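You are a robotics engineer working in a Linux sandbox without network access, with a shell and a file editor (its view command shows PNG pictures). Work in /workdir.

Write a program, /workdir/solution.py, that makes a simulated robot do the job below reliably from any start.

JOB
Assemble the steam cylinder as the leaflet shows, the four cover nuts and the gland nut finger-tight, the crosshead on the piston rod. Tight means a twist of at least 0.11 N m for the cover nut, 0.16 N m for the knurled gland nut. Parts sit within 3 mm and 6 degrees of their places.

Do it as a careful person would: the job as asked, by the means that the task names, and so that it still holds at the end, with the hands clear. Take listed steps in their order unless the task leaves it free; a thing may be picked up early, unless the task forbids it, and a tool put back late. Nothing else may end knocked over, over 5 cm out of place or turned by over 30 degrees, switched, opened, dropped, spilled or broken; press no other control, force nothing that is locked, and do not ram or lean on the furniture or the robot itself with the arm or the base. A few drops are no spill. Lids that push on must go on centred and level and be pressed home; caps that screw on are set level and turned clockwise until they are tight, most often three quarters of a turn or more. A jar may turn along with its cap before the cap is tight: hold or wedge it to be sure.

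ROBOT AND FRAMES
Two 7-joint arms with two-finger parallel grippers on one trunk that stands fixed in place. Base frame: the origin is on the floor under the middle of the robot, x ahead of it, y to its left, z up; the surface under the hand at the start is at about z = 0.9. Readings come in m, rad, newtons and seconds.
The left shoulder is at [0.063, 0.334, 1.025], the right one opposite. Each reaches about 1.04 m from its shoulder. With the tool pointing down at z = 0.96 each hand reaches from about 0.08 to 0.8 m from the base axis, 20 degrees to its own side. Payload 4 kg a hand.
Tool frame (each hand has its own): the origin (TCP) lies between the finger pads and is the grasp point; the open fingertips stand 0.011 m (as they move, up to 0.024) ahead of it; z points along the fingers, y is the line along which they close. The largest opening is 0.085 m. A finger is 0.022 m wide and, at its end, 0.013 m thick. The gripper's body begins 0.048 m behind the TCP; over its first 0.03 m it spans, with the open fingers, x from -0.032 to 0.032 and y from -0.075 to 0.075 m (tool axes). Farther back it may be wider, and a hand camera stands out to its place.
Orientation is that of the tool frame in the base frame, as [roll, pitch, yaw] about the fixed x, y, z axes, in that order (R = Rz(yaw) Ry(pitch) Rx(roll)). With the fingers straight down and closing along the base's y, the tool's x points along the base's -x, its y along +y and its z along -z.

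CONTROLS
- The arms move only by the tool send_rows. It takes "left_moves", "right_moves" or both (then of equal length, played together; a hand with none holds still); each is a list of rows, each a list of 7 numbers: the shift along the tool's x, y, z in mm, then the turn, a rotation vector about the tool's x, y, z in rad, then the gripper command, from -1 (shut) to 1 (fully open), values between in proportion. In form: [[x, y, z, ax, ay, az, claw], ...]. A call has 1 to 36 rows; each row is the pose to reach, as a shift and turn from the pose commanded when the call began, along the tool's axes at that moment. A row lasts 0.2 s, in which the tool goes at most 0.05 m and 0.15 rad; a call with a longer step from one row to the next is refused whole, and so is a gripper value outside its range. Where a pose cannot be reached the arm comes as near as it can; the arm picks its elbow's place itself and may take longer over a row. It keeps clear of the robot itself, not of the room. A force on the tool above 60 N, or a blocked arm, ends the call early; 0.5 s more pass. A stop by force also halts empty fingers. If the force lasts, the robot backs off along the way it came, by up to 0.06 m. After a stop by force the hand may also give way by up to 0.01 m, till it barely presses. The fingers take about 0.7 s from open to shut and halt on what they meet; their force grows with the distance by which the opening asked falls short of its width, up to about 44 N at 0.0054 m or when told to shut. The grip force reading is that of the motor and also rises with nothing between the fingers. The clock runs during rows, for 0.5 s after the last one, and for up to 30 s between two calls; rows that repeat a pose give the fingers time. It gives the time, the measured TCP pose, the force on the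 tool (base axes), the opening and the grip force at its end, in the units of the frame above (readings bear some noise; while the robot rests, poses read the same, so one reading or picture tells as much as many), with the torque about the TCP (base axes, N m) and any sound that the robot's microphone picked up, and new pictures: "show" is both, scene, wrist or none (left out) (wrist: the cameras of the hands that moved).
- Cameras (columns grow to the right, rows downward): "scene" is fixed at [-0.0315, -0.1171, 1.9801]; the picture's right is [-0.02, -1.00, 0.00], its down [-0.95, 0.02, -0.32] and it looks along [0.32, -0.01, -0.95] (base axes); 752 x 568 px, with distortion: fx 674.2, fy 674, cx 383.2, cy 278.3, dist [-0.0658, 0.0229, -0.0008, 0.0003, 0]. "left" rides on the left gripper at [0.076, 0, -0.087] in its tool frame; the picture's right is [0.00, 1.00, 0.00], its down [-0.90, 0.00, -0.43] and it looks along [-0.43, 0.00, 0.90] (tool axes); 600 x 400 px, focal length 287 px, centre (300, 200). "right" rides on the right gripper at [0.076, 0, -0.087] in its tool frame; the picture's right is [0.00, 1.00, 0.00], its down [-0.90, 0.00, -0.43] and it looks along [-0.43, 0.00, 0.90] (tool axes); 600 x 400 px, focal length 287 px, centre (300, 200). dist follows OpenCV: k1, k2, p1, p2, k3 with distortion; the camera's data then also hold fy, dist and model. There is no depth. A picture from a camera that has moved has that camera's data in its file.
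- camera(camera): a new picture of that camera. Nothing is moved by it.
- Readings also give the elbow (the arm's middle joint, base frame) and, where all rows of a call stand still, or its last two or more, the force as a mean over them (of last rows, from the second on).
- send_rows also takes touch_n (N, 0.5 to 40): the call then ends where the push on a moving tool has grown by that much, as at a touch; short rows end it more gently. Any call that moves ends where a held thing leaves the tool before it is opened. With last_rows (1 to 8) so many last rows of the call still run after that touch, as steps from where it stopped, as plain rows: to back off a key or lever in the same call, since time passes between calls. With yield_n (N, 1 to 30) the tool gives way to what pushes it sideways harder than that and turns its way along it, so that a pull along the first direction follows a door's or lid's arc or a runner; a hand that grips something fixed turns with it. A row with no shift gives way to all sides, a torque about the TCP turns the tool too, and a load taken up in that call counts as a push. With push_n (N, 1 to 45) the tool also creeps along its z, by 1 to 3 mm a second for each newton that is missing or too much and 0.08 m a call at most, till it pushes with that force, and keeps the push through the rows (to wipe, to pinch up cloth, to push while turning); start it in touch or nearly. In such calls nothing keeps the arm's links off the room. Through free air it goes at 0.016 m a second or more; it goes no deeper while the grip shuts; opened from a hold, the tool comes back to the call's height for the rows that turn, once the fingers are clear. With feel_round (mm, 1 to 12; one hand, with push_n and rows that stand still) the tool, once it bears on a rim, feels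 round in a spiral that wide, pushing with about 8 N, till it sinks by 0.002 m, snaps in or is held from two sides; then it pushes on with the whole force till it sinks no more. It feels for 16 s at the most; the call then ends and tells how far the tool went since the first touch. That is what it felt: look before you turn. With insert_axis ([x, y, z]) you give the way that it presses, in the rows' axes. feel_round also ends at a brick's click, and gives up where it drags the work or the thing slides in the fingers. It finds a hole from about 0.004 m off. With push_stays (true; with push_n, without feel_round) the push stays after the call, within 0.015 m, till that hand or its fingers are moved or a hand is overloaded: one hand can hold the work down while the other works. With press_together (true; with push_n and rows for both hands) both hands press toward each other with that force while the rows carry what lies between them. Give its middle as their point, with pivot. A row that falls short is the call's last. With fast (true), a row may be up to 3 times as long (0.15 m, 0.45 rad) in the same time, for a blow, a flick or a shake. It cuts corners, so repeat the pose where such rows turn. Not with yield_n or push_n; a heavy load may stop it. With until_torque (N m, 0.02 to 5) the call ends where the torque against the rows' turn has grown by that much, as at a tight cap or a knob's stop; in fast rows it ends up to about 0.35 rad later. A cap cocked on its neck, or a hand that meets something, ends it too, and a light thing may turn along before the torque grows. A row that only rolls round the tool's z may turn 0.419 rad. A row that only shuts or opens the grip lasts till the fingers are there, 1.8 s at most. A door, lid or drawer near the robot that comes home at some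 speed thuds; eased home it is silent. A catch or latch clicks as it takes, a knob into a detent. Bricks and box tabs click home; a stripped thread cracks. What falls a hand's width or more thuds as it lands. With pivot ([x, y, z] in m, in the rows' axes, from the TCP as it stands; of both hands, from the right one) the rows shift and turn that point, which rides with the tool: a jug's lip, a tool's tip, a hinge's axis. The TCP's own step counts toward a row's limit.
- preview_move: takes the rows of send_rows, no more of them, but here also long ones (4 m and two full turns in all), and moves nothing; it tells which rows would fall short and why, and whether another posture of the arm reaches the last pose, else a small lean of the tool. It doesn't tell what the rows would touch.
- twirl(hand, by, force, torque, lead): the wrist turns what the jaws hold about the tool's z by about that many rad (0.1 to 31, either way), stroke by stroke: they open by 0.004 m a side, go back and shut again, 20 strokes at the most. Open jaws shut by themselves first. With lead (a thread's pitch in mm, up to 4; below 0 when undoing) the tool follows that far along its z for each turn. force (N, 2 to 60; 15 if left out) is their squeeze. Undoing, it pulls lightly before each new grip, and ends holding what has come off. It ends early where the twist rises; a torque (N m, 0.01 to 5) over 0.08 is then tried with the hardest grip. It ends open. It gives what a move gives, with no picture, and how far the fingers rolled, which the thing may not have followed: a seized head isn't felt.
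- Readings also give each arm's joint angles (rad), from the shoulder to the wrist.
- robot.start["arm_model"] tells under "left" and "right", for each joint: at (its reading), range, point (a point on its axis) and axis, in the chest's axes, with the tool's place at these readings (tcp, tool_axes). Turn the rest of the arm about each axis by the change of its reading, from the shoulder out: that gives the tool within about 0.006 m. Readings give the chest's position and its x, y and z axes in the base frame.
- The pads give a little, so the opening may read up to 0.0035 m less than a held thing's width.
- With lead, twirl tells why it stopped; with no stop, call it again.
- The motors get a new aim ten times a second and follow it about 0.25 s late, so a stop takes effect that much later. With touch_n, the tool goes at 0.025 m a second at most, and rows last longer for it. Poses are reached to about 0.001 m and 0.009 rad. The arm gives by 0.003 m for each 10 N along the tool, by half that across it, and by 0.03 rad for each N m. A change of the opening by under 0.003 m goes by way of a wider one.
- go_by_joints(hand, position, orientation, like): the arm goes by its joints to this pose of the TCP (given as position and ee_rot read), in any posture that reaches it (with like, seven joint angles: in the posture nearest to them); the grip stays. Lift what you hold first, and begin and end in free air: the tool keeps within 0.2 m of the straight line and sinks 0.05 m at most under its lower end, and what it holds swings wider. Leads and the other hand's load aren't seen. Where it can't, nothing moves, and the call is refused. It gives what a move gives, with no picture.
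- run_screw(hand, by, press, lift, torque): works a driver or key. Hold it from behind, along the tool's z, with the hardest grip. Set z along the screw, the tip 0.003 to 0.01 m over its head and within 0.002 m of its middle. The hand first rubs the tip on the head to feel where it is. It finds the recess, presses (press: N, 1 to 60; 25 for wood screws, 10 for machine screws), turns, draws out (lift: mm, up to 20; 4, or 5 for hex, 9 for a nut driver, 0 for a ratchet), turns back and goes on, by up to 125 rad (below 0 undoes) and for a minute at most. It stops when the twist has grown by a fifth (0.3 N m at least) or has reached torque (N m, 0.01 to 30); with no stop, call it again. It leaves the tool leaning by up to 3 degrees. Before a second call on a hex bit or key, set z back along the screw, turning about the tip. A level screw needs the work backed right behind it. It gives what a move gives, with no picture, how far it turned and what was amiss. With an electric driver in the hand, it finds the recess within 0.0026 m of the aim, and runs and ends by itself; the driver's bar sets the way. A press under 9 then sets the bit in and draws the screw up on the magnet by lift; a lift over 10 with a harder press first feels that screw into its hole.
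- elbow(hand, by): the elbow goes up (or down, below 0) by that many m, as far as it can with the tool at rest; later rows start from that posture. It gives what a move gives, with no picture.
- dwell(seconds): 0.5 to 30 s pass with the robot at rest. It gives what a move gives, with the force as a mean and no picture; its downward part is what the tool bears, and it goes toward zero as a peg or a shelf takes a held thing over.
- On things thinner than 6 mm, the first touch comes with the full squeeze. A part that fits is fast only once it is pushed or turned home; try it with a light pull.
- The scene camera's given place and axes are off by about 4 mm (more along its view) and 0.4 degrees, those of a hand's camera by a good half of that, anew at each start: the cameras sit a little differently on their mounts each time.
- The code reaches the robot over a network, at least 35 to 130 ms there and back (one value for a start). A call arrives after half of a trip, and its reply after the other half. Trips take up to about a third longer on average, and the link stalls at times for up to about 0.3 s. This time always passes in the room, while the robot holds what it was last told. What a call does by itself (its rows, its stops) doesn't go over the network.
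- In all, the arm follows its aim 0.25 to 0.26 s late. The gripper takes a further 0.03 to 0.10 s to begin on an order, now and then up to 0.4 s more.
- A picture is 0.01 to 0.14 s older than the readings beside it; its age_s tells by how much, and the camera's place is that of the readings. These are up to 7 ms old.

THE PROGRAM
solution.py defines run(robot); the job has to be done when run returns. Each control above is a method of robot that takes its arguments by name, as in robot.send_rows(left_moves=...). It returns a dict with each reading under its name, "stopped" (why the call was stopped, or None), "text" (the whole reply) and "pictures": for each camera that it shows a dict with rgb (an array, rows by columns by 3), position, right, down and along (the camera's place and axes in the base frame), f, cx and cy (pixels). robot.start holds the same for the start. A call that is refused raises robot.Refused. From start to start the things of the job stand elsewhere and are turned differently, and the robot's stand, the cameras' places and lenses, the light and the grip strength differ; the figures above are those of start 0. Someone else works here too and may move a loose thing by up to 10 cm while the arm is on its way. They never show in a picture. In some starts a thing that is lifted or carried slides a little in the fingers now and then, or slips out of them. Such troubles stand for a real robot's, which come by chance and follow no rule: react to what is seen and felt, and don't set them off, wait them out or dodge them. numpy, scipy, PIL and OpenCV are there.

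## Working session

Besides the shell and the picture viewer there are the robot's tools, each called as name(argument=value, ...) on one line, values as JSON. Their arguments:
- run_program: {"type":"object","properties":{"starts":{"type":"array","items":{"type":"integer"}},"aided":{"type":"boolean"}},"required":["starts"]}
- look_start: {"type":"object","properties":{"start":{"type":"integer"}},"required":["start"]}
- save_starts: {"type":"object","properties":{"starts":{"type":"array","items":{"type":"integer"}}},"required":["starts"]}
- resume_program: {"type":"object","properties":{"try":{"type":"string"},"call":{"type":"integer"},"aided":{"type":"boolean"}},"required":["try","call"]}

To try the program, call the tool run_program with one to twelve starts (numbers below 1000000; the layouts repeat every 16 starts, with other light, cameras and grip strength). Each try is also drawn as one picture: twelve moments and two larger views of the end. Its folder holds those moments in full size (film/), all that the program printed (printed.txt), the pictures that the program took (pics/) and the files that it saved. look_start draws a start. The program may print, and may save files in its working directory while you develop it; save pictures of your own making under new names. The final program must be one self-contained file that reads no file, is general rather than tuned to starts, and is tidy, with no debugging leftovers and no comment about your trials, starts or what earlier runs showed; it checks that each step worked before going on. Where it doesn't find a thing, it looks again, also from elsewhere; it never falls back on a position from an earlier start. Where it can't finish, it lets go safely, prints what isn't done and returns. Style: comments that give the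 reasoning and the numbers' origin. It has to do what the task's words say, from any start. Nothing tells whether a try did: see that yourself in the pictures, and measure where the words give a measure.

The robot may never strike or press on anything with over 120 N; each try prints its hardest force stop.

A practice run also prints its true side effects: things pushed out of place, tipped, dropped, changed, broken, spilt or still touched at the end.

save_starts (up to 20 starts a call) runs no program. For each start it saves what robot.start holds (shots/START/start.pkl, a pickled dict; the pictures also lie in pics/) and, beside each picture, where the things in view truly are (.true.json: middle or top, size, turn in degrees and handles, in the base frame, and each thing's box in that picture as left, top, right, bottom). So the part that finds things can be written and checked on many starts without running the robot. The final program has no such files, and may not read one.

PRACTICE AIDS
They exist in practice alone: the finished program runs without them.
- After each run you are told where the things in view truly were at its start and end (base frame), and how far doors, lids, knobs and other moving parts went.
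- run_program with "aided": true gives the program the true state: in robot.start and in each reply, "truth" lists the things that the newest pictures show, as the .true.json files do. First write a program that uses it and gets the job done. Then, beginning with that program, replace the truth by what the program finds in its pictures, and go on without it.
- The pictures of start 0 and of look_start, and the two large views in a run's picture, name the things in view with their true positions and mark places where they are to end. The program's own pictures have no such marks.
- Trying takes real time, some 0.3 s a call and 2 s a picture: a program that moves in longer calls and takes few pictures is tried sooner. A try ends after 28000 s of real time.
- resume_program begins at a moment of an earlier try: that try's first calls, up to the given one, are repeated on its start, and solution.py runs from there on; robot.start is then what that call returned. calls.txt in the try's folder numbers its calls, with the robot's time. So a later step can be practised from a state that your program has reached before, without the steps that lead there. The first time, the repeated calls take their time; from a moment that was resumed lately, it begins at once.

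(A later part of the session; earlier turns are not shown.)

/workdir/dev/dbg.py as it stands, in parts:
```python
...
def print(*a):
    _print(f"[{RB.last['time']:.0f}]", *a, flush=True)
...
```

run_program(starts=[803,804,805,806,807,808,809,810,811,812,813,814])

```text
start 803: the program ran to its end; ended at 1296 s after 774 calls; force stops 0; side effects: none; picture: runs/060_start803/film.png
truly, at the start (base frame, m): piston with rod middle [0.654, 0.279, 0.972], turned 107.0 degrees; copper gasket middle [0.411, 0.36, 0.915], turned -90.0 degrees; back cover middle [0.52, 0.538, 0.922], turned 75.0 degrees; neck bush middle [0.39, 0.126, 0.904], turned 162.0 degrees; packing ring middle [0.386, 0.213, 0.904], turned -58.0 degrees; packing ring middle [0.39, 0.01, 0.912], turned -38.0 degrees; crosshead middle [0.36, -0.236, 0.927], turned -153.0 degrees; cover nut middle [0.403, -0.079, 0.912], turned -176.0 degrees; cover nut middle [0.476, -0.125, 0.904], turned 2.0 degrees; cover nut middle [0.501, 0.07, 0.904], turned -126.0 degrees; knurled gland nut middle [0.424, -0.198, 0.908], turned -90.0 degrees; cylinder leaflet middle [0.602, -0.18, 1.033], turned -90.0 degrees; second fitting bench drawer middle [0.518, -0.123, 0.777], slid to 0.0 (shut 0.0, open 0.445); vice jaw middle [0.311, 0.62, 0.97], slid to 0.0 (shut 0.0, open 0.08)
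truly, at the end (base frame, m): back cover middle [0.506, 0.18, 1.02], turned 0.0 degrees; crosshead middle [0.506, 0.181, 1.078], turned -90.0 degrees; cover nut middle [0.471, 0.145, 1.017], turned -3.0 degrees; cover nut middle [0.541, 0.145, 1.017], turned -156.0 degrees; cover nut middle [0.541, 0.215, 1.017], turned -64.0 degrees; knurled gland nut middle [0.506, 0.18, 1.041], turned 129.0 degrees; vice jaw middle [0.311, 0.62, 0.97], slid to 0.0 (shut 0.0, open 0.08); vice screw bar middle [0.236, 0.62, 0.946], turned to 0.0 degrees (shut 0.0, open 200.0); chip brush middle [0.486, -0.56, 0.908], turned 5.0 degrees; safety goggles middle [0.436, -0.82, 0.937], turned -80.0 degrees
truly, parts that move: second fitting bench drawer slides from 0 (shut) to 445 (open) mm: 0 at the start, 0 to 0 on the way, 0 at the end; vice jaw slides from 0 (shut) to 80 (open) mm: 0 at the start, 0 to 0 on the way, 0 at the end; left fitting bench drawer slides from 0 (shut) to 445 (open) mm: 0 at the start, 0 to 0 on the way, 0 at the end; vice screw bar turns from 0 (shut) to 200 (open) degrees: 0 at the start, 0 to 0 on the way, 0 at the end
done: finding the things
done: gasket
done: piston
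done: room round the cylinder
trying again: the left arm was stopped on its way: stopped in row 12 (left hand): the held thing left the tool; the commanded pose is now the measured one
done: back cover
done: cover nut 1
done: cover nut 2
done: cover nut 3
done: cover nut 4
done: neck bush
done: packing ring 1
done: packing ring 2
done: gland nut
trying again: the left arm was stopped on its way: stopped in row 9 (left hand): the held thing left the tool; the commanded pose is now the measured one
done: crosshead

start 804: the program ran to its end; ended at 1335 s after 754 calls; force stops 0; side effects: none; picture: runs/060_start804/film.png
truly, at the start (base frame, m): piston with rod middle [0.581, 0.219, 0.972], turned -134.0 degrees; copper gasket middle [0.311, 0.31, 0.915], turned -90.0 degrees; back cover middle [0.495, 0.417, 0.922], turned 144.0 degrees; neck bush middle [0.411, 0.262, 0.904], turned -63.0 degrees; packing ring middle [0.428, 0.02, 0.904], turned -156.0 degrees; packing ring middle [0.34, -0.291, 0.904], turned -12.0 degrees; crosshead middle [0.349, -0.22, 0.935], turned 61.0 degrees; cover nut middle [0.496, 0.235, 0.904], turned -168.0 degrees; cover nut middle [0.533, 0.107, 0.904], turned 172.0 degrees; cover nut middle [0.374, -0.149, 0.904], turned -129.0 degrees; cover nut middle [0.25, 0.03, 0.904], turned 10.0 degrees; knurled gland nut middle [0.279, -0.329, 0.908], turned 87.0 degrees; cylinder leaflet middle [0.502, -0.23, 1.033], turned -90.0 degrees; job card middle [0.686, 0.13, 0.9], turned -84.0 degrees; second fitting bench drawer middle [0.417, -0.173, 0.777], slid to 0.0 (shut 0.0, open 0.445); rubber stamp middle [0.686, -0.17, 0.939], turned -90.0 degrees
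truly, at the end (base frame, m): copper gasket middle [0.405, 0.13, 1.001], turned -90.0 degrees; back cover middle [0.406, 0.131, 1.02], turned 90.0 degrees; crosshead middle [0.406, 0.13, 1.078], turned 90.0 degrees; cover nut middle [0.371, 0.095, 1.017], turned -180.0 degrees; cover nut middle [0.441, 0.165, 1.017], turned -63.0 degrees; cover nut middle [0.441, 0.095, 1.017], turned 72.0 degrees; cover nut middle [0.371, 0.165, 1.017], turned -93.0 degrees; knurled gland nut middle [0.406, 0.131, 1.041], turned -63.0 degrees; vice jaw middle [0.211, 0.57, 0.97], slid to 0.0 (shut 0.0, open 0.08); chip brush middle [0.386, -0.61, 0.908], turned 5.0 degrees; safety goggles middle [0.336, -0.87, 0.937], turned -80.0 degrees
truly, parts that move: second fitting bench drawer slides from 0 (shut) to 445 (open) mm: 0 at the start, 0 to 0 on the way, 0 at the end; left fitting bench drawer slides from 0 (shut) to 445 (open) mm: 0 at the start, 0 to 0 on the way, 0 at the end; vice jaw slides from 0 (shut) to 80 (open) mm: 0 at the start, 0 to 0 on the way, 0 at the end; vice screw bar turns from 0 (shut) to 200 (open) degrees: 0 at the start, 0 to 0 on the way, 0 at the end; third fitting bench drawer slides from 0 (shut) to 445 (open) mm: 0 at the start, 0 to 0 on the way, 0 at the end
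done: finding the things
done: gasket
done: piston
done: room round the cylinder
done: back cover
done: cover nut 1
done: cover nut 2
done: cover nut 3
done: cover nut 4
done: neck bush
done: packing ring 1
done: packing ring 2
done: gland nut
done: crosshead

start 805: the program ran to its end; ended at 1378 s after 832 calls; force stops 0; side effects: none; picture: runs/060_start805/film.png
truly, at the start (base frame, m): piston with rod middle [0.642, 0.25, 0.972], turned -154.0 degrees; copper gasket middle [0.347, 0.258, 0.915], turned -92.0 degrees; back cover middle [0.54, 0.383, 0.922], turned 81.0 degrees; neck bush middle [0.311, 0.139, 0.904], turned -127.0 degrees; packing ring middle [0.606, 0.02, 0.904], turned 138.0 degrees; packing ring middle [0.414, -0.316, 0.904], turned -171.0 degrees; crosshead middle [0.396, -0.258, 0.935], turned 37.0 degrees; cover nut middle [0.425, -0.155, 0.904], turned 111.0 degrees; cover nut middle [0.389, 0.147, 0.914], turned -33.0 degrees; cover nut middle [0.342, -0.175, 0.912], turned 24.0 degrees; cover nut middle [0.389, -0.419, 0.904], turned -169.0 degrees; knurled gland nut middle [0.318, -0.333, 0.908], turned 143.0 degrees; cylinder leaflet middle [0.552, -0.28, 1.033], turned -90.0 degrees; second fitting bench drawer middle [0.467, -0.223, 0.777], slid to 0.0 (shut 0.0, open 0.445); vice jaw middle [0.261, 0.52, 0.97], slid to 0.0 (shut 0.0, open 0.08)
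truly, at the end (base frame, m): copper gasket middle [0.455, 0.08, 1.001], turned -90.0 degrees; back cover middle [0.455, 0.081, 1.02], turned 90.0 degrees; crosshead middle [0.455, 0.08, 1.078], turned 90.0 degrees; cover nut middle [0.421, 0.045, 1.017], turned -59.0 degrees; cover nut middle [0.491, 0.115, 1.017], turned 121.0 degrees; cover nut middle [0.421, 0.115, 1.017], turned -31.0 degrees; cover nut middle [0.491, 0.045, 1.017], turned -92.0 degrees; knurled gland nut middle [0.455, 0.081, 1.041], turned -120.0 degrees; vice jaw middle [0.261, 0.52, 0.97], slid to 0.0 (shut 0.0, open 0.08); vice screw bar middle [0.186, 0.52, 0.946], turned to 0.0 degrees (shut 0.0, open 200.0); chip brush middle [0.436, -0.66, 0.908], turned 5.0 degrees
truly, parts that move: second fitting bench drawer slides from 0 (shut) to 445 (open) mm: 0 at the start, 0 to 0 on the way, 0 at the end; vice jaw slides from 0 (shut) to 80 (open) mm: 0 at the start, 0 to 0 on the way, 0 at the end; vice screw bar turns from 0 (shut) to 200 (open) degrees: 0 at the start, 0 to 0 on the way, 0 at the end; left fitting bench drawer slides from 0 (shut) to 445 (open) mm: 0 at the start, 0 to 0 on the way, 0 at the end
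done: finding the things
done: gasket
trying again: the piston has slipped out of the fingers
done: piston
done: room round the cylinder
done: back cover
done: cover nut 1
done: cover nut 2
done: cover nut 3
done: cover nut 4
done: neck bush
done: packing ring 1
done: packing ring 2
done: gland nut
done: crosshead

start 806: the program ran to its end; ended at 1403 s after 791 calls; force stops 0; side effects: none; picture: runs/060_start806/film.png
truly, at the start (base frame, m): piston with rod middle [0.469, 0.219, 0.972], turned 120.0 degrees; copper gasket middle [0.261, 0.31, 0.915], turned -90.0 degrees; back cover middle [0.474, 0.381, 0.922], turned -13.0 degrees; neck bush middle [0.204, 0.058, 0.904], turned 138.0 degrees; packing ring middle [0.231, 0.207, 0.904], turned -102.0 degrees; packing ring middle [0.297, -0.317, 0.904], turned 102.0 degrees; crosshead middle [0.303, -0.248, 0.927], turned 86.0 degrees; cover nut middle [0.245, -0.164, 0.912], turned 145.0 degrees; cover nut middle [0.353, 0.057, 0.914], turned -125.0 degrees; cover nut middle [0.209, 0.143, 0.904], turned 81.0 degrees; cover nut middle [0.291, -0.388, 0.904], turned -132.0 degrees; knurled gland nut middle [0.204, -0.288, 0.908], turned 102.0 degrees; cylinder leaflet middle [0.452, -0.23, 1.033], turned -90.0 degrees; ink pad middle [0.636, -0.04, 0.908], turned -90.0 degrees; rubber stamp middle [0.636, -0.17, 0.939], turned -90.0 degrees; second fitting bench drawer middle [0.368, -0.173, 0.777], slid to 0.0 (shut 0.0, open 0.445)
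truly, at the end (base frame, m): copper gasket middle [0.355, 0.13, 1.001], turned -90.0 degrees; back cover middle [0.355, 0.13, 1.02], turned -90.0 degrees; crosshead middle [0.355, 0.13, 1.078], turned 90.0 degrees; cover nut middle [0.321, 0.165, 1.017], turned 85.0 degrees; cover nut middle [0.391, 0.165, 1.017], turned 118.0 degrees; cover nut middle [0.321, 0.095, 1.017], turned -1.0 degrees; cover nut middle [0.391, 0.095, 1.017], turned -34.0 degrees; knurled gland nut middle [0.355, 0.13, 1.041], turned -38.0 degrees; vice jaw middle [0.161, 0.57, 0.97], slid to 0.0 (shut 0.0, open 0.08); chip brush middle [0.336, -0.61, 0.908], turned 5.0 degrees
truly, parts that move: second fitting bench drawer slides from 0 (shut) to 445 (open) mm: 0 at the start, 0 to 0 on the way, 0 at the end; vice jaw slides from 0 (shut) to 80 (open) mm: 0 at the start, 0 to 0 on the way, 0 at the end; left fitting bench drawer slides from 0 (shut) to 445 (open) mm: 0 at the start, 0 to 0 on the way, 0 at the end; vice screw bar turns from 0 (shut) to 200 (open) degrees: 0 at the start, 0 to 0 on the way, 0 at the end
done: finding the things
done: gasket
done: piston
done: room round the cylinder
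done: back cover
done: cover nut 1
done: cover nut 2
done: cover nut 3
done: cover nut 4
done: neck bush
done: packing ring 1
done: packing ring 2
done: gland nut
done: crosshead

start 807: the program ran to its end; ended at 1336 s after 793 calls; force stops 0; side effects: none; picture: runs/060_start807/film.png
truly, at the start (base frame, m): piston with rod middle [0.533, 0.244, 0.972], turned -40.0 degrees; copper gasket middle [0.302, 0.358, 0.915], turned -86.0 degrees; back cover middle [0.478, 0.39, 0.922], turned 5.0 degrees; neck bush middle [0.43, 0.107, 0.914], turned -158.0 degrees; packing ring middle [0.259, 0.223, 0.904], turned -67.0 degrees; packing ring middle [0.359, -0.035, 0.912], turned -162.0 degrees; crosshead middle [0.334, -0.144, 0.935], turned -90.0 degrees; cover nut middle [0.272, 0.169, 0.904], turned -138.0 degrees; cover nut middle [0.381, 0.072, 0.904], turned -116.0 degrees; cover nut middle [0.304, -0.045, 0.912], turned -105.0 degrees; cover nut middle [0.287, -0.005, 0.912], turned -120.0 degrees; knurled gland nut middle [0.305, -0.311, 0.908], turned -164.0 degrees; cylinder leaflet middle [0.502, -0.18, 1.033], turned -90.0 degrees; second fitting bench drawer middle [0.418, -0.123, 0.777], slid to 0.0 (shut 0.0, open 0.445); ink pad middle [0.686, 0.01, 0.908], turned -90.0 degrees
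truly, at the end (base frame, m): copper gasket middle [0.405, 0.18, 1.001], turned -90.0 degrees; back cover middle [0.406, 0.18, 1.02], turned 0.0 degrees; crosshead middle [0.406, 0.181, 1.078], turned -90.0 degrees; cover nut middle [0.441, 0.215, 1.017], turned 119.0 degrees; cover nut middle [0.371, 0.145, 1.017], turned -121.0 degrees; cover nut middle [0.441, 0.145, 1.017], turned -94.0 degrees; cover nut middle [0.371, 0.215, 1.017], turned 145.0 degrees; knurled gland nut middle [0.406, 0.18, 1.041], turned -26.0 degrees; vice jaw middle [0.211, 0.62, 0.97], slid to 0.0 (shut 0.0, open 0.08); vice screw bar middle [0.136, 0.62, 0.946], turned to 0.0 degrees (shut 0.0, open 200.0); chip brush middle [0.386, -0.56, 0.908], turned 5.0 degrees; safety goggles middle [0.336, -0.82, 0.937], turned -80.0 degrees
truly, parts that move: second fitting bench drawer slides from 0 (shut) to 445 (open) mm: 0 at the start, 0 to 0 on the way, 0 at the end; vice jaw slides from 0 (shut) to 80 (open) mm: 0 at the start, 0 to 0 on the way, 0 at the end; left fitting bench drawer slides from 0 (shut) to 445 (open) mm: 0 at the start, 0 to 0 on the way, 0 at the end; vice screw bar turns from 0 (shut) to 200 (open) degrees: 0 at the start, 0 to 0 on the way, 0 at the end
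done: finding the things
done: gasket
done: piston
trying again: the cover nut is not where it was
done: room round the cylinder
done: back cover
done: cover nut 1
done: cover nut 2
done: cover nut 3
done: cover nut 4
done: neck bush
done: packing ring 1
done: packing ring 2
done: gland nut
done: crosshead

start 808: the program ran to its end; ended at 1557 s after 877 calls; force stops 0; side effects: none; picture: runs/060_start808/film.png
truly, at the start (base frame, m): piston with rod middle [0.489, 0.08, 0.972], turned 110.0 degrees; copper gasket middle [0.261, 0.26, 0.915], turned -90.0 degrees; back cover middle [0.425, 0.355, 0.922], turned -155.0 degrees; neck bush middle [0.388, 0.186, 0.904], turned 100.0 degrees; packing ring middle [0.249, -0.311, 0.904], turned -151.0 degrees; packing ring middle [0.325, -0.398, 0.904], turned 87.0 degrees; crosshead middle [0.242, -0.226, 0.935], turned -137.0 degrees; cover nut middle [0.194, 0.056, 0.904], turned 19.0 degrees; cover nut middle [0.187, 0.146, 0.904], turned -158.0 degrees; cover nut middle [0.237, 0.05, 0.904], turned -168.0 degrees; cover nut middle [0.275, -0.382, 0.904], turned -178.0 degrees; knurled gland nut middle [0.216, -0.412, 0.908], turned -80.0 degrees; cylinder leaflet middle [0.452, -0.28, 1.033], turned -90.0 degrees; ink pad middle [0.636, -0.09, 0.908], turned -90.0 degrees; rubber stamp middle [0.636, -0.22, 0.939], turned -90.0 degrees; second fitting bench drawer middle [0.367, -0.223, 0.777], slid to 0.0 (shut 0.0, open 0.445)
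truly, at the end (base frame, m): copper gasket middle [0.356, 0.08, 1.001], turned -90.0 degrees; back cover middle [0.355, 0.081, 1.02], turned 180.0 degrees; crosshead middle [0.356, 0.081, 1.078], turned -90.0 degrees; cover nut middle [0.321, 0.045, 1.017], turned -122.0 degrees; cover nut middle [0.321, 0.115, 1.017], turned -35.0 degrees; cover nut middle [0.391, 0.115, 1.017], turned 118.0 degrees; cover nut middle [0.391, 0.045, 1.017], turned -95.0 degrees; knurled gland nut middle [0.355, 0.081, 1.041], turned 126.0 degrees; vice jaw middle [0.161, 0.52, 0.97], slid to 0.0 (shut 0.0, open 0.08); vice screw bar middle [0.086, 0.52, 0.946], turned to 0.0 degrees (shut 0.0, open 200.0); chip brush middle [0.336, -0.66, 0.908], turned 5.0 degrees; cylinder leaflet middle [0.452, -0.28, 1.033], turned -90.0 degrees
truly, parts that move: second fitting bench drawer slides from 0 (shut) to 445 (open) mm: 0 at the start, 0 to 0 on the way, 0 at the end; vice jaw slides from 0 (shut) to 80 (open) mm: 0 at the start, 0 to 0 on the way, 0 at the end; vice screw bar turns from 0 (shut) to 200 (open) degrees: 0 at the start, 0 to 0 on the way, 0 at the end; left fitting bench drawer slides from 0 (shut) to 445 (open) mm: 0 at the start, 0 to 0 on the way, 0 at the end
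done: finding the things
done: gasket
done: piston
done: room round the cylinder
trying again: the back cover has slipped out of the fingers
trying again: the back cover has slipped out of the fingers
done: back cover
done: cover nut 1
done: cover nut 2
done: cover nut 3
done: cover nut 4
done: neck bush
done: packing ring 1
done: packing ring 2
done: gland nut
done: crosshead

start 809: the program ran to its end; ended at 1475 s after 851 calls; force stops 0; side effects: none; picture: runs/060_start809/film.png
truly, at the start (base frame, m): piston with rod middle [0.502, 0.422, 0.972], turned -122.0 degrees; copper gasket middle [0.356, 0.407, 0.915], turned -89.0 degrees; back cover middle [0.585, 0.571, 0.922], turned 110.0 degrees; neck bush middle [0.345, 0.206, 0.904], turned -48.0 degrees; packing ring middle [0.412, 0.074, 0.912], turned 50.0 degrees; packing ring middle [0.58, 0.18, 0.904], turned 5.0 degrees; crosshead middle [0.338, 0.146, 0.927], turned 162.0 degrees; cover nut middle [0.447, 0.302, 0.914], turned -157.0 degrees; cover nut middle [0.421, -0.004, 0.908], turned 42.0 degrees; cover nut middle [0.475, 0.117, 0.904], turned 64.0 degrees; cover nut middle [0.422, -0.079, 0.904], turned 174.0 degrees; knurled gland nut middle [0.338, -0.188, 0.908], turned -73.0 degrees; cylinder leaflet middle [0.552, -0.13, 1.033], turned -90.0 degrees; ink pad middle [0.736, 0.06, 0.908], turned -90.0 degrees; rubber stamp middle [0.736, -0.07, 0.939], turned -90.0 degrees; second fitting bench drawer middle [0.468, -0.073, 0.777], slid to 0.0 (shut 0.0, open 0.445)
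truly, at the end (base frame, m): copper gasket middle [0.457, 0.23, 1.001], turned -180.0 degrees; back cover middle [0.457, 0.231, 1.02], turned 90.0 degrees; crosshead middle [0.457, 0.23, 1.078], turned 90.0 degrees; cover nut middle [0.421, 0.195, 1.017], turned -180.0 degrees; cover nut middle [0.421, 0.265, 1.017], turned -158.0 degrees; cover nut middle [0.491, 0.265, 1.017], turned 116.0 degrees; cover nut middle [0.491, 0.195, 1.017], turned 24.0 degrees; knurled gland nut middle [0.457, 0.231, 1.041], turned 82.0 degrees; vice jaw middle [0.261, 0.67, 0.97], slid to 0.0 (shut 0.0, open 0.08); vice screw bar middle [0.186, 0.67, 0.946], turned to 0.0 degrees (shut 0.0, open 200.0); safety goggles middle [0.386, -0.77, 0.937], turned -80.0 degrees; chip brush middle [0.436, -0.51, 0.908], turned 5.0 degrees
truly, parts that move: second fitting bench drawer slides from 0 (shut) to 445 (open) mm: 0 at the start, 0 to 0 on the way, 0 at the end; vice jaw slides from 0 (shut) to 80 (open) mm: 0 at the start, 0 to 0 on the way, 0 at the end; vice screw bar turns from 0 (shut) to 200 (open) degrees: 0 at the start, 0 to 0 on the way, 0 at the end; left fitting bench drawer slides from 0 (shut) to 445 (open) mm: 0 at the start, 0 to 0 on the way, 0 at the end
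done: finding the things
done: gasket
done: piston
done: room round the cylinder
done: back cover
done: cover nut 1
done: cover nut 2
done: cover nut 3
trying again: the left arm was stopped on its way: stopped in row 17 (left hand): the held thing left the tool; the commanded pose is now the measured one
done: cover nut 4
done: neck bush
done: packing ring 1
done: packing ring 2
done: gland nut
done: crosshead

start 810: the program ran to its end; ended at 1340 s after 775 calls; force stops 0; side effects: none; picture: runs/060_start810/film.png
truly, at the start (base frame, m): piston with rod middle [0.595, 0.356, 0.972], turned 112.0 degrees; copper gasket middle [0.361, 0.41, 0.915], turned -90.0 degrees; back cover middle [0.544, 0.537, 0.922], turned 16.0 degrees; neck bush middle [0.602, 0.247, 0.904], turned -168.0 degrees; packing ring middle [0.411, -0.166, 0.904], turned 70.0 degrees; packing ring middle [0.381, -0.248, 0.904], turned -72.0 degrees; crosshead middle [0.384, -0.094, 0.935], turned -90.0 degrees; cover nut middle [0.555, 0.229, 0.904], turned 61.0 degrees; cover nut middle [0.388, 0.109, 0.909], turned -68.0 degrees; cover nut middle [0.309, -0.285, 0.904], turned -85.0 degrees; cover nut middle [0.461, 0.119, 0.904], turned 7.0 degrees; knurled gland nut middle [0.317, -0.184, 0.908], turned -89.0 degrees; cylinder leaflet middle [0.552, -0.13, 1.033], turned -90.0 degrees; second fitting bench drawer middle [0.468, -0.073, 0.777], slid to 0.0 (shut 0.0, open 0.445); job card middle [0.736, 0.23, 0.9], turned -84.0 degrees
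truly, at the end (base frame, m): back cover middle [0.455, 0.23, 1.02], turned 0.0 degrees; crosshead middle [0.455, 0.23, 1.078], turned -90.0 degrees; cover nut middle [0.421, 0.265, 1.017], turned -36.0 degrees; cover nut middle [0.491, 0.195, 1.017], turned -52.0 degrees; cover nut middle [0.421, 0.195, 1.017], turned -1.0 degrees; knurled gland nut middle [0.455, 0.23, 1.041], turned 21.0 degrees; vice jaw middle [0.261, 0.67, 0.97], slid to 0.0 (shut 0.0, open 0.08); safety goggles middle [0.386, -0.77, 0.937], turned -80.0 degrees; chip brush middle [0.436, -0.51, 0.908], turned 5.0 degrees
truly, parts that move: second fitting bench drawer slides from 0 (shut) to 445 (open) mm: 0 at the start, 0 to 0 on the way, 0 at the end; left fitting bench drawer slides from 0 (shut) to 445 (open) mm: 0 at the start, 0 to 0 on the way, 0 at the end; vice jaw slides from 0 (shut) to 80 (open) mm: 0 at the start, 0 to 0 on the way, 0 at the end; vice screw bar turns from 0 (shut) to 200 (open) degrees: 0 at the start, 0 to 0 on the way, 0 at the end; third fitting bench drawer slides from 0 (shut) to 445 (open) mm: 0 at the start, 0 to 0 on the way, 0 at the end
done: finding the things
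done: gasket
done: piston
done: room round the cylinder
done: back cover
done: cover nut 1
done: cover nut 2
done: cover nut 3
done: cover nut 4
done: neck bush
done: packing ring 1
done: packing ring 2
done: gland nut
done: crosshead

start 811: the program ran to its end; ended at 1630 s after 862 calls; force stops 0; side effects: none; picture: runs/060_start811/film.png
truly, at the start (base frame, m): piston with rod middle [0.537, 0.268, 0.972], turned 158.0 degrees; copper gasket middle [0.257, 0.41, 0.915], turned -88.0 degrees; back cover middle [0.414, 0.459, 0.922], turned -166.0 degrees; neck bush middle [0.388, 0.159, 0.914], turned -105.0 degrees; packing ring middle [0.247, 0.284, 0.904], turned 134.0 degrees; packing ring middle [0.464, 0.291, 0.904], turned -169.0 degrees; crosshead middle [0.251, -0.179, 0.927], turned -82.0 degrees; cover nut middle [0.434, 0.111, 0.904], turned -131.0 degrees; cover nut middle [0.229, -0.13, 0.909], turned -9.0 degrees; cover nut middle [0.445, 0.167, 0.904], turned -101.0 degrees; cover nut middle [0.223, 0.151, 0.904], turned 53.0 degrees; knurled gland nut middle [0.232, -0.299, 0.908], turned -150.0 degrees; cylinder leaflet middle [0.452, -0.13, 1.033], turned -90.0 degrees; rubber stamp middle [0.636, -0.07, 0.939], turned -90.0 degrees; ink pad middle [0.636, 0.06, 0.908], turned -90.0 degrees; second fitting bench drawer middle [0.368, -0.073, 0.777], slid to 0.0 (shut 0.0, open 0.445)
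truly, at the end (base frame, m): copper gasket middle [0.356, 0.23, 1.001], turned -179.0 degrees; back cover middle [0.357, 0.229, 1.02], turned -180.0 degrees; crosshead middle [0.356, 0.229, 1.078], turned -90.0 degrees; cover nut middle [0.321, 0.195, 1.017], turned -120.0 degrees; cover nut middle [0.391, 0.195, 1.017], turned 145.0 degrees; cover nut middle [0.321, 0.265, 1.017], turned 146.0 degrees; cover nut middle [0.391, 0.265, 1.017], turned -121.0 degrees; knurled gland nut middle [0.357, 0.229, 1.041], turned 40.0 degrees; vice jaw middle [0.161, 0.67, 0.97], slid to 0.0 (shut 0.0, open 0.08); vice screw bar middle [0.086, 0.67, 0.946], turned to 0.0 degrees (shut 0.0, open 200.0); chip brush middle [0.336, -0.51, 0.908], turned 5.0 degrees; safety goggles middle [0.286, -0.77, 0.937], turned -80.0 degrees
truly, parts that move: second fitting bench drawer slides from 0 (shut) to 445 (open) mm: 0 at the start, 0 to 0 on the way, 0 at the end; bench grinder wheels turns from 0 (shut) to 180 (open) degrees: 0 at the start, 0 to 0 on the way, 0 at the end; vice jaw slides from 0 (shut) to 80 (open) mm: 0 at the start, 0 to 0 on the way, 0 at the end; left fitting bench drawer slides from 0 (shut) to 445 (open) mm: 0 at the start, 0 to 0 on the way, 0 at the end; vice screw bar turns from 0 (shut) to 200 (open) degrees: 0 at the start, 0 to 0 on the way, 0 at the end
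done: finding the things
done: gasket
done: piston
done: room round the cylinder
done: back cover
done: cover nut 1
done: cover nut 2
done: cover nut 3
trying again: the fingers shut to 0 mm on the cover nut
done: cover nut 4
done: neck bush
done: packing ring 1
done: packing ring 2
done: gland nut
done: crosshead

start 812: the program ran to its end; ended at 1447 s after 820 calls; force stops 0; side effects: none; picture: runs/060_start812/film.png
truly, at the start (base frame, m): piston with rod middle [0.608, 0.169, 0.972], turned 16.0 degrees; copper gasket middle [0.361, 0.36, 0.915], turned -90.0 degrees; back cover middle [0.551, 0.463, 0.922], turned 144.0 degrees; neck bush middle [0.402, -0.243, 0.904], turned 4.0 degrees; packing ring middle [0.308, 0.188, 0.904], turned -95.0 degrees; packing ring middle [0.392, 0.085, 0.904], turned -105.0 degrees; crosshead middle [0.414, -0.311, 0.927], turned -110.0 degrees; cover nut middle [0.339, -0.343, 0.904], turned 50.0 degrees; cover nut middle [0.518, 0.142, 0.914], turned -173.0 degrees; cover nut middle [0.333, 0.136, 0.904], turned 122.0 degrees; cover nut middle [0.62, 0.102, 0.904], turned 84.0 degrees; knurled gland nut middle [0.33, -0.24, 0.908], turned 39.0 degrees; cylinder leaflet middle [0.552, -0.18, 1.033], turned -90.0 degrees; second fitting bench drawer middle [0.468, -0.123, 0.777], slid to 0.0 (shut 0.0, open 0.445)
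truly, at the end (base frame, m): back cover middle [0.457, 0.181, 1.02], turned 90.0 degrees; crosshead middle [0.456, 0.181, 1.078], turned -90.0 degrees; cover nut middle [0.491, 0.145, 1.017], turned -154.0 degrees; cover nut middle [0.491, 0.215, 1.017], turned -6.0 degrees; cover nut middle [0.421, 0.145, 1.017], turned 61.0 degrees; knurled gland nut middle [0.457, 0.181, 1.041], turned -93.0 degrees; vice jaw middle [0.261, 0.62, 0.97], slid to 0.0 (shut 0.0, open 0.08); vice screw bar middle [0.186, 0.62, 0.946], turned to 0.0 degrees (shut 0.0, open 200.0); chip brush middle [0.436, -0.56, 0.908], turned 5.0 degrees; safety goggles middle [0.386, -0.82, 0.937], turned -80.0 degrees
truly, parts that move: second fitting bench drawer slides from 0 (shut) to 445 (open) mm: 0 at the start, 0 to 0 on the way, 0 at the end; vice jaw slides from 0 (shut) to 80 (open) mm: 0 at the start, 0 to 0 on the way, 0 at the end; left fitting bench drawer slides from 0 (shut) to 445 (open) mm: 0 at the start, 0 to 0 on the way, 0 at the end; vice screw bar turns from 0 (shut) to 200 (open) degrees: 0 at the start, 0 to 0 on the way, 0 at the end
done: finding the things
done: gasket
done: piston
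done: room round the cylinder
done: back cover
done: cover nut 1
done: cover nut 2
done: cover nut 3
done: cover nut 4
done: neck bush
done: packing ring 1
done: packing ring 2
trying again: the gland nut is not where it was
done: gland nut
done: crosshead

start 813: the program ran to its end; ended at 2356 s after 1044 calls; force stops 0; side effects: none; picture: runs/060_start813/film.png
truly, at the start (base frame, m): piston with rod middle [0.544, 0.007, 0.972], turned 99.0 degrees; copper gasket middle [0.311, 0.21, 0.915], turned -90.0 degrees; back cover middle [0.52, 0.341, 0.922], turned -129.0 degrees; neck bush middle [0.525, 0.103, 0.904], turned 15.0 degrees; packing ring middle [0.294, 0.079, 0.904], turned 85.0 degrees; packing ring middle [0.267, -0.033, 0.904], turned -32.0 degrees; crosshead middle [0.312, -0.447, 0.927], turned 14.0 degrees; cover nut middle [0.468, -0.051, 0.909], turned -70.0 degrees; cover nut middle [0.441, 0.097, 0.914], turned -92.0 degrees; cover nut middle [0.309, -0.236, 0.912], turned 14.0 degrees; cover nut middle [0.313, -0.323, 0.912], turned 91.0 degrees; knurled gland nut middle [0.318, -0.377, 0.908], turned 6.0 degrees; cylinder leaflet middle [0.502, -0.33, 1.033], turned -90.0 degrees; rubber stamp middle [0.686, -0.27, 0.939], turned -90.0 degrees; second fitting bench drawer middle [0.418, -0.273, 0.777], slid to 0.0 (shut 0.0, open 0.445); ink pad middle [0.686, -0.14, 0.908], turned -90.0 degrees
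truly, at the end (base frame, m): piston with rod middle [0.406, 0.03, 0.995], turned 77.0 degrees; copper gasket middle [0.405, 0.029, 1.001], turned -90.0 degrees; back cover middle [0.406, 0.029, 1.02], turned -180.0 degrees; neck bush middle [0.525, 0.103, 0.904], turned 15.0 degrees; packing ring middle [0.294, 0.079, 0.904], turned 85.0 degrees; packing ring middle [0.267, -0.033, 0.904], turned -32.0 degrees; crosshead middle [0.312, -0.447, 0.927], turned 14.0 degrees; cover nut middle [0.441, 0.065, 1.017], turned -62.0 degrees; cover nut middle [0.438, 0.113, 0.909], turned -87.0 degrees; cover nut middle [0.371, -0.005, 1.017], turned -61.0 degrees; cover nut middle [0.371, 0.065, 1.017], turned -34.0 degrees; knurled gland nut middle [0.318, -0.377, 0.908], turned 6.0 degrees; vice jaw middle [0.211, 0.47, 0.97], slid to 0.0 (shut 0.0, open 0.08); vice screw bar middle [0.136, 0.47, 0.946], turned to 0.0 degrees (shut 0.0, open 200.0); chip brush middle [0.386, -0.71, 0.908], turned 5.0 degrees; cylinder leaflet middle [0.502, -0.33, 1.033], turned -90.0 degrees
truly, parts that move: second fitting bench drawer slides from 0 (shut) to 445 (open) mm: 0 at the start, 0 to 0 on the way, 0 at the end; left fitting bench drawer slides from 0 (shut) to 445 (open) mm: 0 at the start, 0 to 0 on the way, 0 at the end; vice jaw slides from 0 (shut) to 80 (open) mm: 0 at the start, 0 to 0 on the way, 0 at the end; vice screw bar turns from 0 (shut) to 200 (open) degrees: 0 at the start, 0 to 0 on the way, 0 at the end
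done: finding the things
done: gasket
done: piston
trying again: the fingers shut to 0 mm on the cover nut
done: room round the cylinder
done: back cover
done: cover nut 1
done: cover nut 2
done: cover nut 3
looking over the whole bench for a cover nut
trying again: the cover nut is not where it was
trying again: the cover nut is not where it was
looking over the whole bench for a cover nut
trying again: the fingers shut to 10 mm on the cover nut
looking over the whole bench for a cover nut
looking over the whole bench for a cover nut
looking over the whole bench for a cover nut
looking over the whole bench for a cover nut
looking over the whole bench for a cover nut
looking over the whole bench for a cover nut
giving up: no cover nut is to be seen. Not done: cover nut 4, neck bush, packing ring 1, packing ring 2, gland nut, crosshead

start 814: the program ran to its end; ended at 1259 s after 750 calls; force stops 0; side effects: none; picture: runs/060_start814/film.png
truly, at the start (base frame, m): piston with rod middle [0.581, 0.305, 0.972], turned 60.0 degrees; copper gasket middle [0.361, 0.36, 0.915], turned -90.0 degrees; back cover middle [0.54, 0.499, 0.922], turned -167.0 degrees; neck bush middle [0.345, -0.111, 0.912], turned 2.0 degrees; packing ring middle [0.405, -0.059, 0.912], turned -72.0 degrees; packing ring middle [0.399, 0.089, 0.904], turned 4.0 degrees; crosshead middle [0.598, 0.088, 0.927], turned -86.0 degrees; cover nut middle [0.312, 0.24, 0.904], turned 74.0 degrees; cover nut middle [0.359, 0.161, 0.904], turned 2.0 degrees; cover nut middle [0.342, 0.107, 0.904], turned 139.0 degrees; cover nut middle [0.362, -0.042, 0.912], turned -52.0 degrees; knurled gland nut middle [0.367, -0.259, 0.908], turned -2.0 degrees; cylinder leaflet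 middle [0.543, -0.173, 1.033], turned -90.0 degrees; ink pad middle [0.736, 0.01, 0.908], turned -90.0 degrees; rubber stamp middle [0.736, -0.12, 0.939], turned -90.0 degrees; second fitting bench drawer middle [0.468, -0.123, 0.777], slid to 0.0 (shut 0.0, open 0.445)
truly, at the end (base frame, m): copper gasket middle [0.456, 0.18, 1.001], turned -89.0 degrees; back cover middle [0.456, 0.18, 1.02], turned 180.0 degrees; crosshead middle [0.456, 0.181, 1.078], turned -89.0 degrees; cover nut middle [0.421, 0.215, 1.017], turned -35.0 degrees; cover nut middle [0.421, 0.145, 1.017], turned 0.0 degrees; cover nut middle [0.491, 0.215, 1.017], turned -120.0 degrees; cover nut middle [0.491, 0.145, 1.017], turned -109.0 degrees; knurled gland nut middle [0.456, 0.18, 1.041], turned 180.0 degrees; vice jaw middle [0.261, 0.62, 0.97], slid to 0.0 (shut 0.0, open 0.08); vice screw bar middle [0.186, 0.62, 0.946], turned to 0.0 degrees (shut 0.0, open 200.0); chip brush middle [0.436, -0.56, 0.908], turned 5.0 degrees; safety goggles middle [0.386, -0.82, 0.937], turned -80.0 degrees
truly, parts that move: second fitting bench drawer slides from 0 (shut) to 445 (open) mm: 0 at the start, 0 to 0 on the way, 0 at the end; vice jaw slides from 0 (shut) to 80 (open) mm: 0 at the start, 0 to 0 on the way, 0 at the end; left fitting bench drawer slides from 0 (shut) to 445 (open) mm: 0 at the start, 0 to 0 on the way, 0 at the end; vice screw bar turns from 0 (shut) to 200 (open) degrees: 0 at the start, 0 to 0 on the way, 0 at the end
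done: finding the things
done: gasket
done: piston
done: room round the cylinder
done: back cover
done: cover nut 1
done: cover nut 2
done: cover nut 3
done: cover nut 4
done: neck bush
done: packing ring 1
done: packing ring 2
done: gland nut
done: crosshead
```

```bash
cd /workdir; cmp solution.py dev/sol_060.py && echo same; cat dev/t_spot.py | head -40; ls runs/060_start813/pics | wc -l; python3 - <<'E'
L=[l.split() for l in open('runs/060_start813/calls.txt')]
L=[l for l in L if l and l[0].isdigit()]
t=[float(l[1]) for l in L]
s='';k=0
for i in range(1,260):
    n=L[i][3]
    if n=='camera': k+=1
    s+=(f"\n[call {L[i][0]} pic {k} t {t[i]:.0f}] " if n=='camera' else f"{t[i]-t[i-1]:.1f}{'' if n=='send_rows' else n[0]} ")
print(s)
E
```

```text
same
import sys,os,cv2,json,numpy as np
# usage: t_spot.py run x y z k0 k1 : crops round a place in pictures k0..k1
run=sys.argv[1]; c=np.array([*map(float,sys.argv[2:5])]); k0,k1=map(int,sys.argv[5:7]); size=150
L=sorted([f for f in os.listdir(f'runs/{run}/pics') if f.endswith('.png') and not f.startswith('000')],key=lambda f:int(f.split('_')[0]))
out=[]
for k,f in enumerate(L,1):
    if not k0<=k<=k1: continue
    j=json.load(open(f'runs/{run}/pics/{f[:-4]}.json')); d=c-j['position']; z=d@j['along']
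    if z<0.05: continue
    u=j['f']*(d@j['right'])/z+j['cx']; v=j['f']*(d@j['down'])/z+j['cy']; h=j['f']*0.03/z
    if 0<u<600 and 0<v<400:
        im=cv2.imread(f'runs/{run}/pics/{f}'); M=np.array([[size/2/h,0,-(u-h)*size/2/h],[0,size/2/h,-(v-h)*size/2/h]])
        im=cv2.warpAffine(im,M,(size,size),flags=cv2.INTER_CUBIC); cv2.putText(im,f'{k} {z:.2f}',(2,14),0,0.5,(0,0,255),1); out.append(im)
cols=10
while len(out)%cols: out.append(out[0]*0)
cv2.imwrite('v/m.png',np.vstack([np.hstack(out[i:i+cols]) for i in range(0,len(out),cols)]))
452
1.2 6.6g 1.0 2.0 1.3 
[call 7 pic 1 t 13] 1.1 
[call 9 pic 2 t 14] 3.5 
[call 11 pic 3 t 18] 2.0 
[call 13 pic 4 t 20] 5.6 2.7g 2.3 
[call 17 pic 5 t 31] 2.5 
[call 19 pic 6 t 34] 2.5 
[call 21 pic 7 t 36] 3.1 
[call 23 pic 8 t 39] 3.4 
[call 25 pic 9 t 43] 3.1 
[call 27 pic 10 t 46] 2.2 1.8e 
[call 30 pic 11 t 50] 2.3 
[call 32 pic 12 t 53] 12.6 2.0e 1.2 4.3 
[call 37 pic 13 t 73] 2.1 
[call 39 pic 14 t 75] 2.3 
[call 41 pic 15 t 77] 5.0 0.9e 
[call 44 pic 16 t 83] 3.8 0.9e 
[call 47 pic 17 t 88] 32.2 2.1g 4.1 
[call 51 pic 18 t 127] 3.1 
[call 53 pic 19 t 130] 0.9 2.3 1.0 
[call 57 pic 20 t 134] 2.8 2.9 1.4e 
[call 61 pic 21 t 141] 2.3 0.9 2.8 1.0 1.4 5.6 2.4e 2.0 
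[call 70 pic 22 t 160] 3.6 
[call 72 pic 23 t 164] 2.9 
[call 74 pic 24 t 167] 3.1 
[call 76 pic 25 t 170] 0.8 2.3 1.0 
[call 80 pic 26 t 174] 1.9 2.3 
[call 83 pic 27 t 178] 2.4 0.8 7.9 2.1 1.4 1.8 2.5 
[call 91 pic 28 t 197] 3.5 
[call 93 pic 29 t 201] 12.7 2.5 1.5e 3.0 0.8 0.8 0.8 0.9 0.8 1.4 3.6 1.8 3.3 3.3 2.6 2.5 
[call 110 pic 30 t 243] 4.6 0.8 
[call 113 pic 31 t 249] 3.7 0.9 
[call 116 pic 32 t 254] 4.6 
[call 118 pic 33 t 258] 18.9 1.4 3.0 0.8 2.0 3.8 1.8 3.8 2.8 1.8 5.7 1.4 
[call 131 pic 34 t 306] 4.6 
[call 133 pic 35 t 310] 3.8 
[call 135 pic 36 t 314] 4.6 0.8 
[call 138 pic 37 t 320] 7.0 1.1e 
[call 141 pic 38 t 328] 3.1 
[call 143 pic 39 t 331] 1.0 2.2 1.1 1.8 4.0 1.2e 3.7 1.0 1.8 14.8 2.0 3.0 0.8 0.8 0.8 0.9 2.0 3.6 1.8 2.5 3.1 1.9 4.7 1.3e 
[call 168 pic 40 t 393] 3.5 
[call 170 pic 41 t 396] 3.7 
[call 172 pic 42 t 400] 3.7 
[call 174 pic 43 t 404] 17.0 
[call 176 pic 44 t 421] 3.3 
[call 178 pic 45 t 425] 1.0 2.0 0.8 1.2 1.2 1.9 2.9 3.3 1.8 5.5 3.0 1.6e 
[call 191 pic 46 t 451] 3.5 
[call 193 pic 47 t 455] 3.7 
[call 195 pic 48 t 458] 3.7 
[call 197 pic 49 t 462] 15.9 1.3e 0.8 
[call 201 pic 50 t 480] 3.3 
[call 203 pic 51 t 484] 0.9 2.2 1.6 
[call 207 pic 52 t 488] 2.6 3.8 
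[call 210 pic 53 t 495] 2.1 0.8 0.8 0.9 0.8 0.8 4.8 0.8 0.8 0.9 0.8 0.8 3.8 1.0 1.8 5.5 1.3 0.8 
[call 229 pic 54 t 524] 3.8 
[call 231 pic 55 t 528] 4.3 
[call 233 pic 56 t 533] 1.9 
[call 235 pic 57 t 535] 3.0 
[call 237 pic 58 t 538] 0.9 2.2 1.0 
[call 241 pic 59 t 542] 2.0 2.9 
[call 244 pic 60 t 547] 1.3 0.8 2.1 1.0 0.8 0.8 0.8 1.0 2.2 1.0 2.1 0.8 1.1 2.2 1.0 2.2 
```

View /workdir/runs/060_start813/film.png

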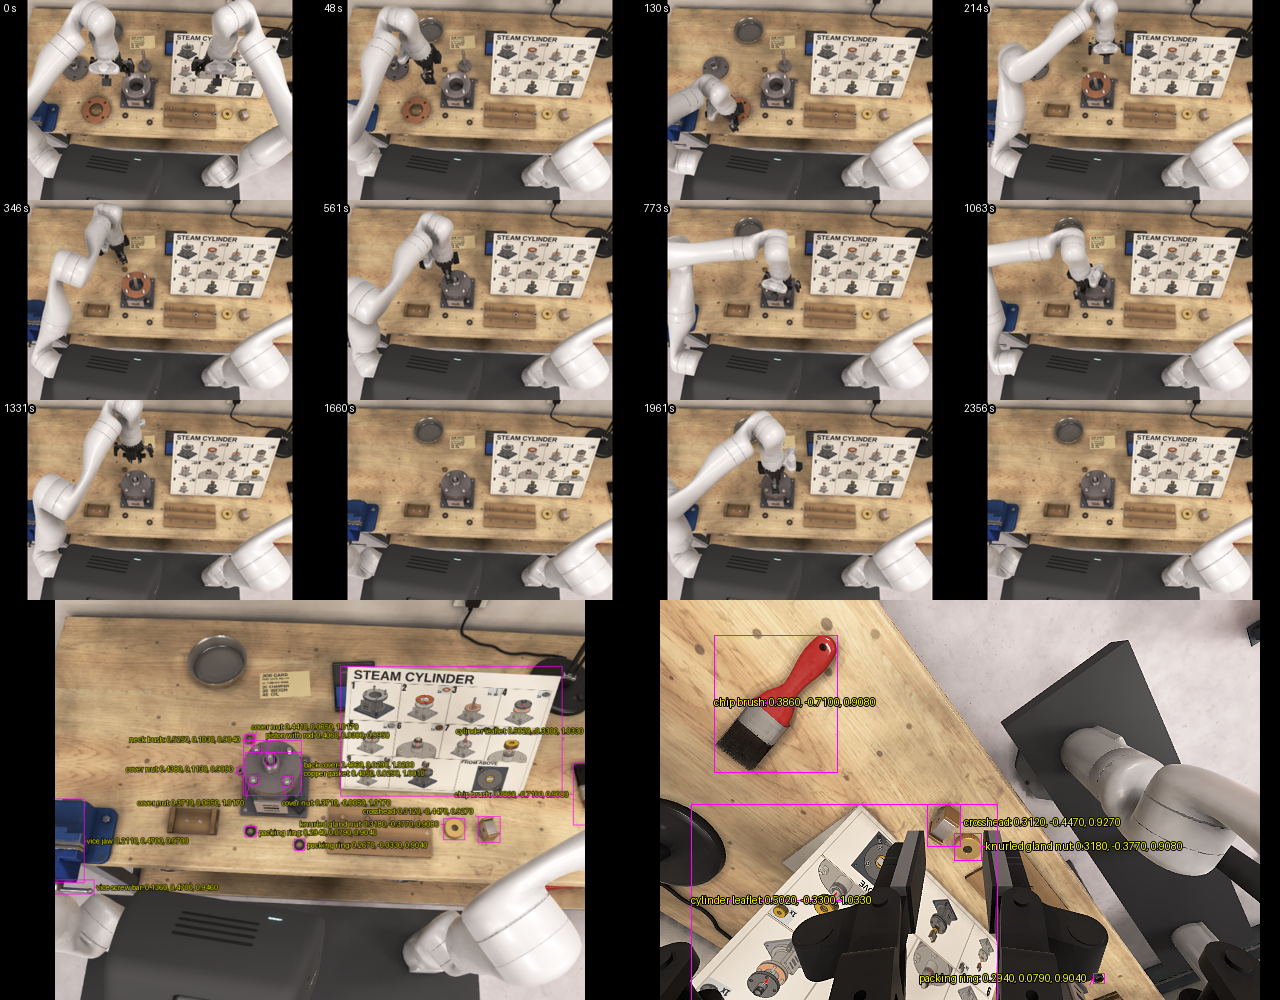

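```bash
cd /workdir; python3 dev/t_spot.py 060_start813 0.438 0.110 0.909 5 130; ls runs/060_start813/pics | head -8; ls runs/060_start813/pics/*.png | wc -l; sed -n '/^class Bench/,/^def /p' src/b_shapes.py | head -120
```

```text
000_left.json
000_left.png
000_right.json
000_right.png
000_scene.json
000_scene.png
008_left.json
008_left.png
226
class Bench:
    """The bench top and the things known to stand on it."""

    def __init__(self):
        self.height = BENCH_HEIGHT
        self.things = []
        self.blanks = []        # where a part seemed to lie, but was not there when the hand came
        self.mishaps = []       # tool poses at which a grasp has failed
        # Loose things may have been moved: the hands cross the bench above the tallest of them.
        self.headroom = self.height + PISTON.height + 0.015

    def distance(self, points, but=(), near=0.02):
        """Distance from each point to the nearest thing; exact up to `near`."""
        gaps = points[..., 2] - self.height
        rows = np.ascontiguousarray(points.reshape(-1, 3).T)
        low, high = rows.min(1, initial=np.inf), rows.max(1, initial=-np.inf)
        for thing in self.things:
            middle, half = thing.middle, np.abs(thing.frame[:3, :3]) @ thing.shape.half + near
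            if thing not in but and (low < middle + half).all() and (high > middle - half).all():
                close = (np.abs(rows - middle[:, None]) < half[:, None]).all(0).reshape(gaps.shape)
                gaps[close] = np.minimum(gaps[close], thing.distance(points[close]))
        return gaps

    def ground(self, places, but=()):
        """The places, each put on the bench or on the highest flat face above it."""
        places = places * (1, 1, 0) + self.height * Z
        for thing in self.things:
            for deck in thing.shape.decks if thing not in but else ():
                middle = carried(thing.frame, deck.frame[:3, 3])
                over = deck.distance(within(thing.frame, places * (1, 1, 0) + middle * Z)) < 0
                places[over, 2] = np.maximum(places[over, 2], middle[2] + deck.half[2])
        return places

    def vacant(self, middle, half, step):
        """Places `step` apart, within `half` (x, y) of the middle, on which something could lie."""
        places = self.ground(middle + lattice(spread(half[0], step), spread(half[1], step), 0))
        return places[self.distance(places + 5 * MM * Z, near=4 * MM) > 3.5 * MM]

    def doubt(self, place):
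        """How much less a fit's score counts at a place. The job card's bold print scores up to 0.5
        as a nut on its side, and a place that has proved empty will do so again."""
        printed = any(thing.shape is JOB_CARD and thing.distance(place) < 0.012 for thing in self.things)
        return 0.17 * printed + 0.1 * sum(length(place - blank) < 6 * MM for blank in self.blanks)

    def clearance(self, frames, cloud, but=()):
        """For each pose of the tool, the least room round a cloud of points that rides with it."""
        frames = np.asarray(frames)
        points = cloud[:, :3] @ frames[:, :3, :3].transpose(0, 2, 1) + frames[:, None, :3, 3]
        return (self.distance(points, but) - cloud[:, 3]).min(1)

    def hides(self, points, eye, but=(), spare=0.0):
        """Whether something stands on the line from each point to the eye, or within `spare` rad of it."""
        ways, hidden = unit(eye - points), np.zeros(len(points), bool)
        for thing in self.things:
            if thing not in but and thing.shape.height > 0.011:
                nearest = np.maximum(((thing.middle - points) * ways).sum(1), 0)[:, None]
                close = ~hidden & (length(points + ways * nearest - thing.middle) < thing.shape.reach)
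                if close.any():
                    steps = nearest[close] + spread(thing.shape.reach, thing.shape.reach / 9)
                    steps = np.maximum(steps, 0.012)        # what it rests on does not hide it
                    sight = points[close, None] + ways[close, None] * steps[..., None]
                    hidden[close] = (thing.distance(sight) < spare * steps).any(1)
        return hidden
```

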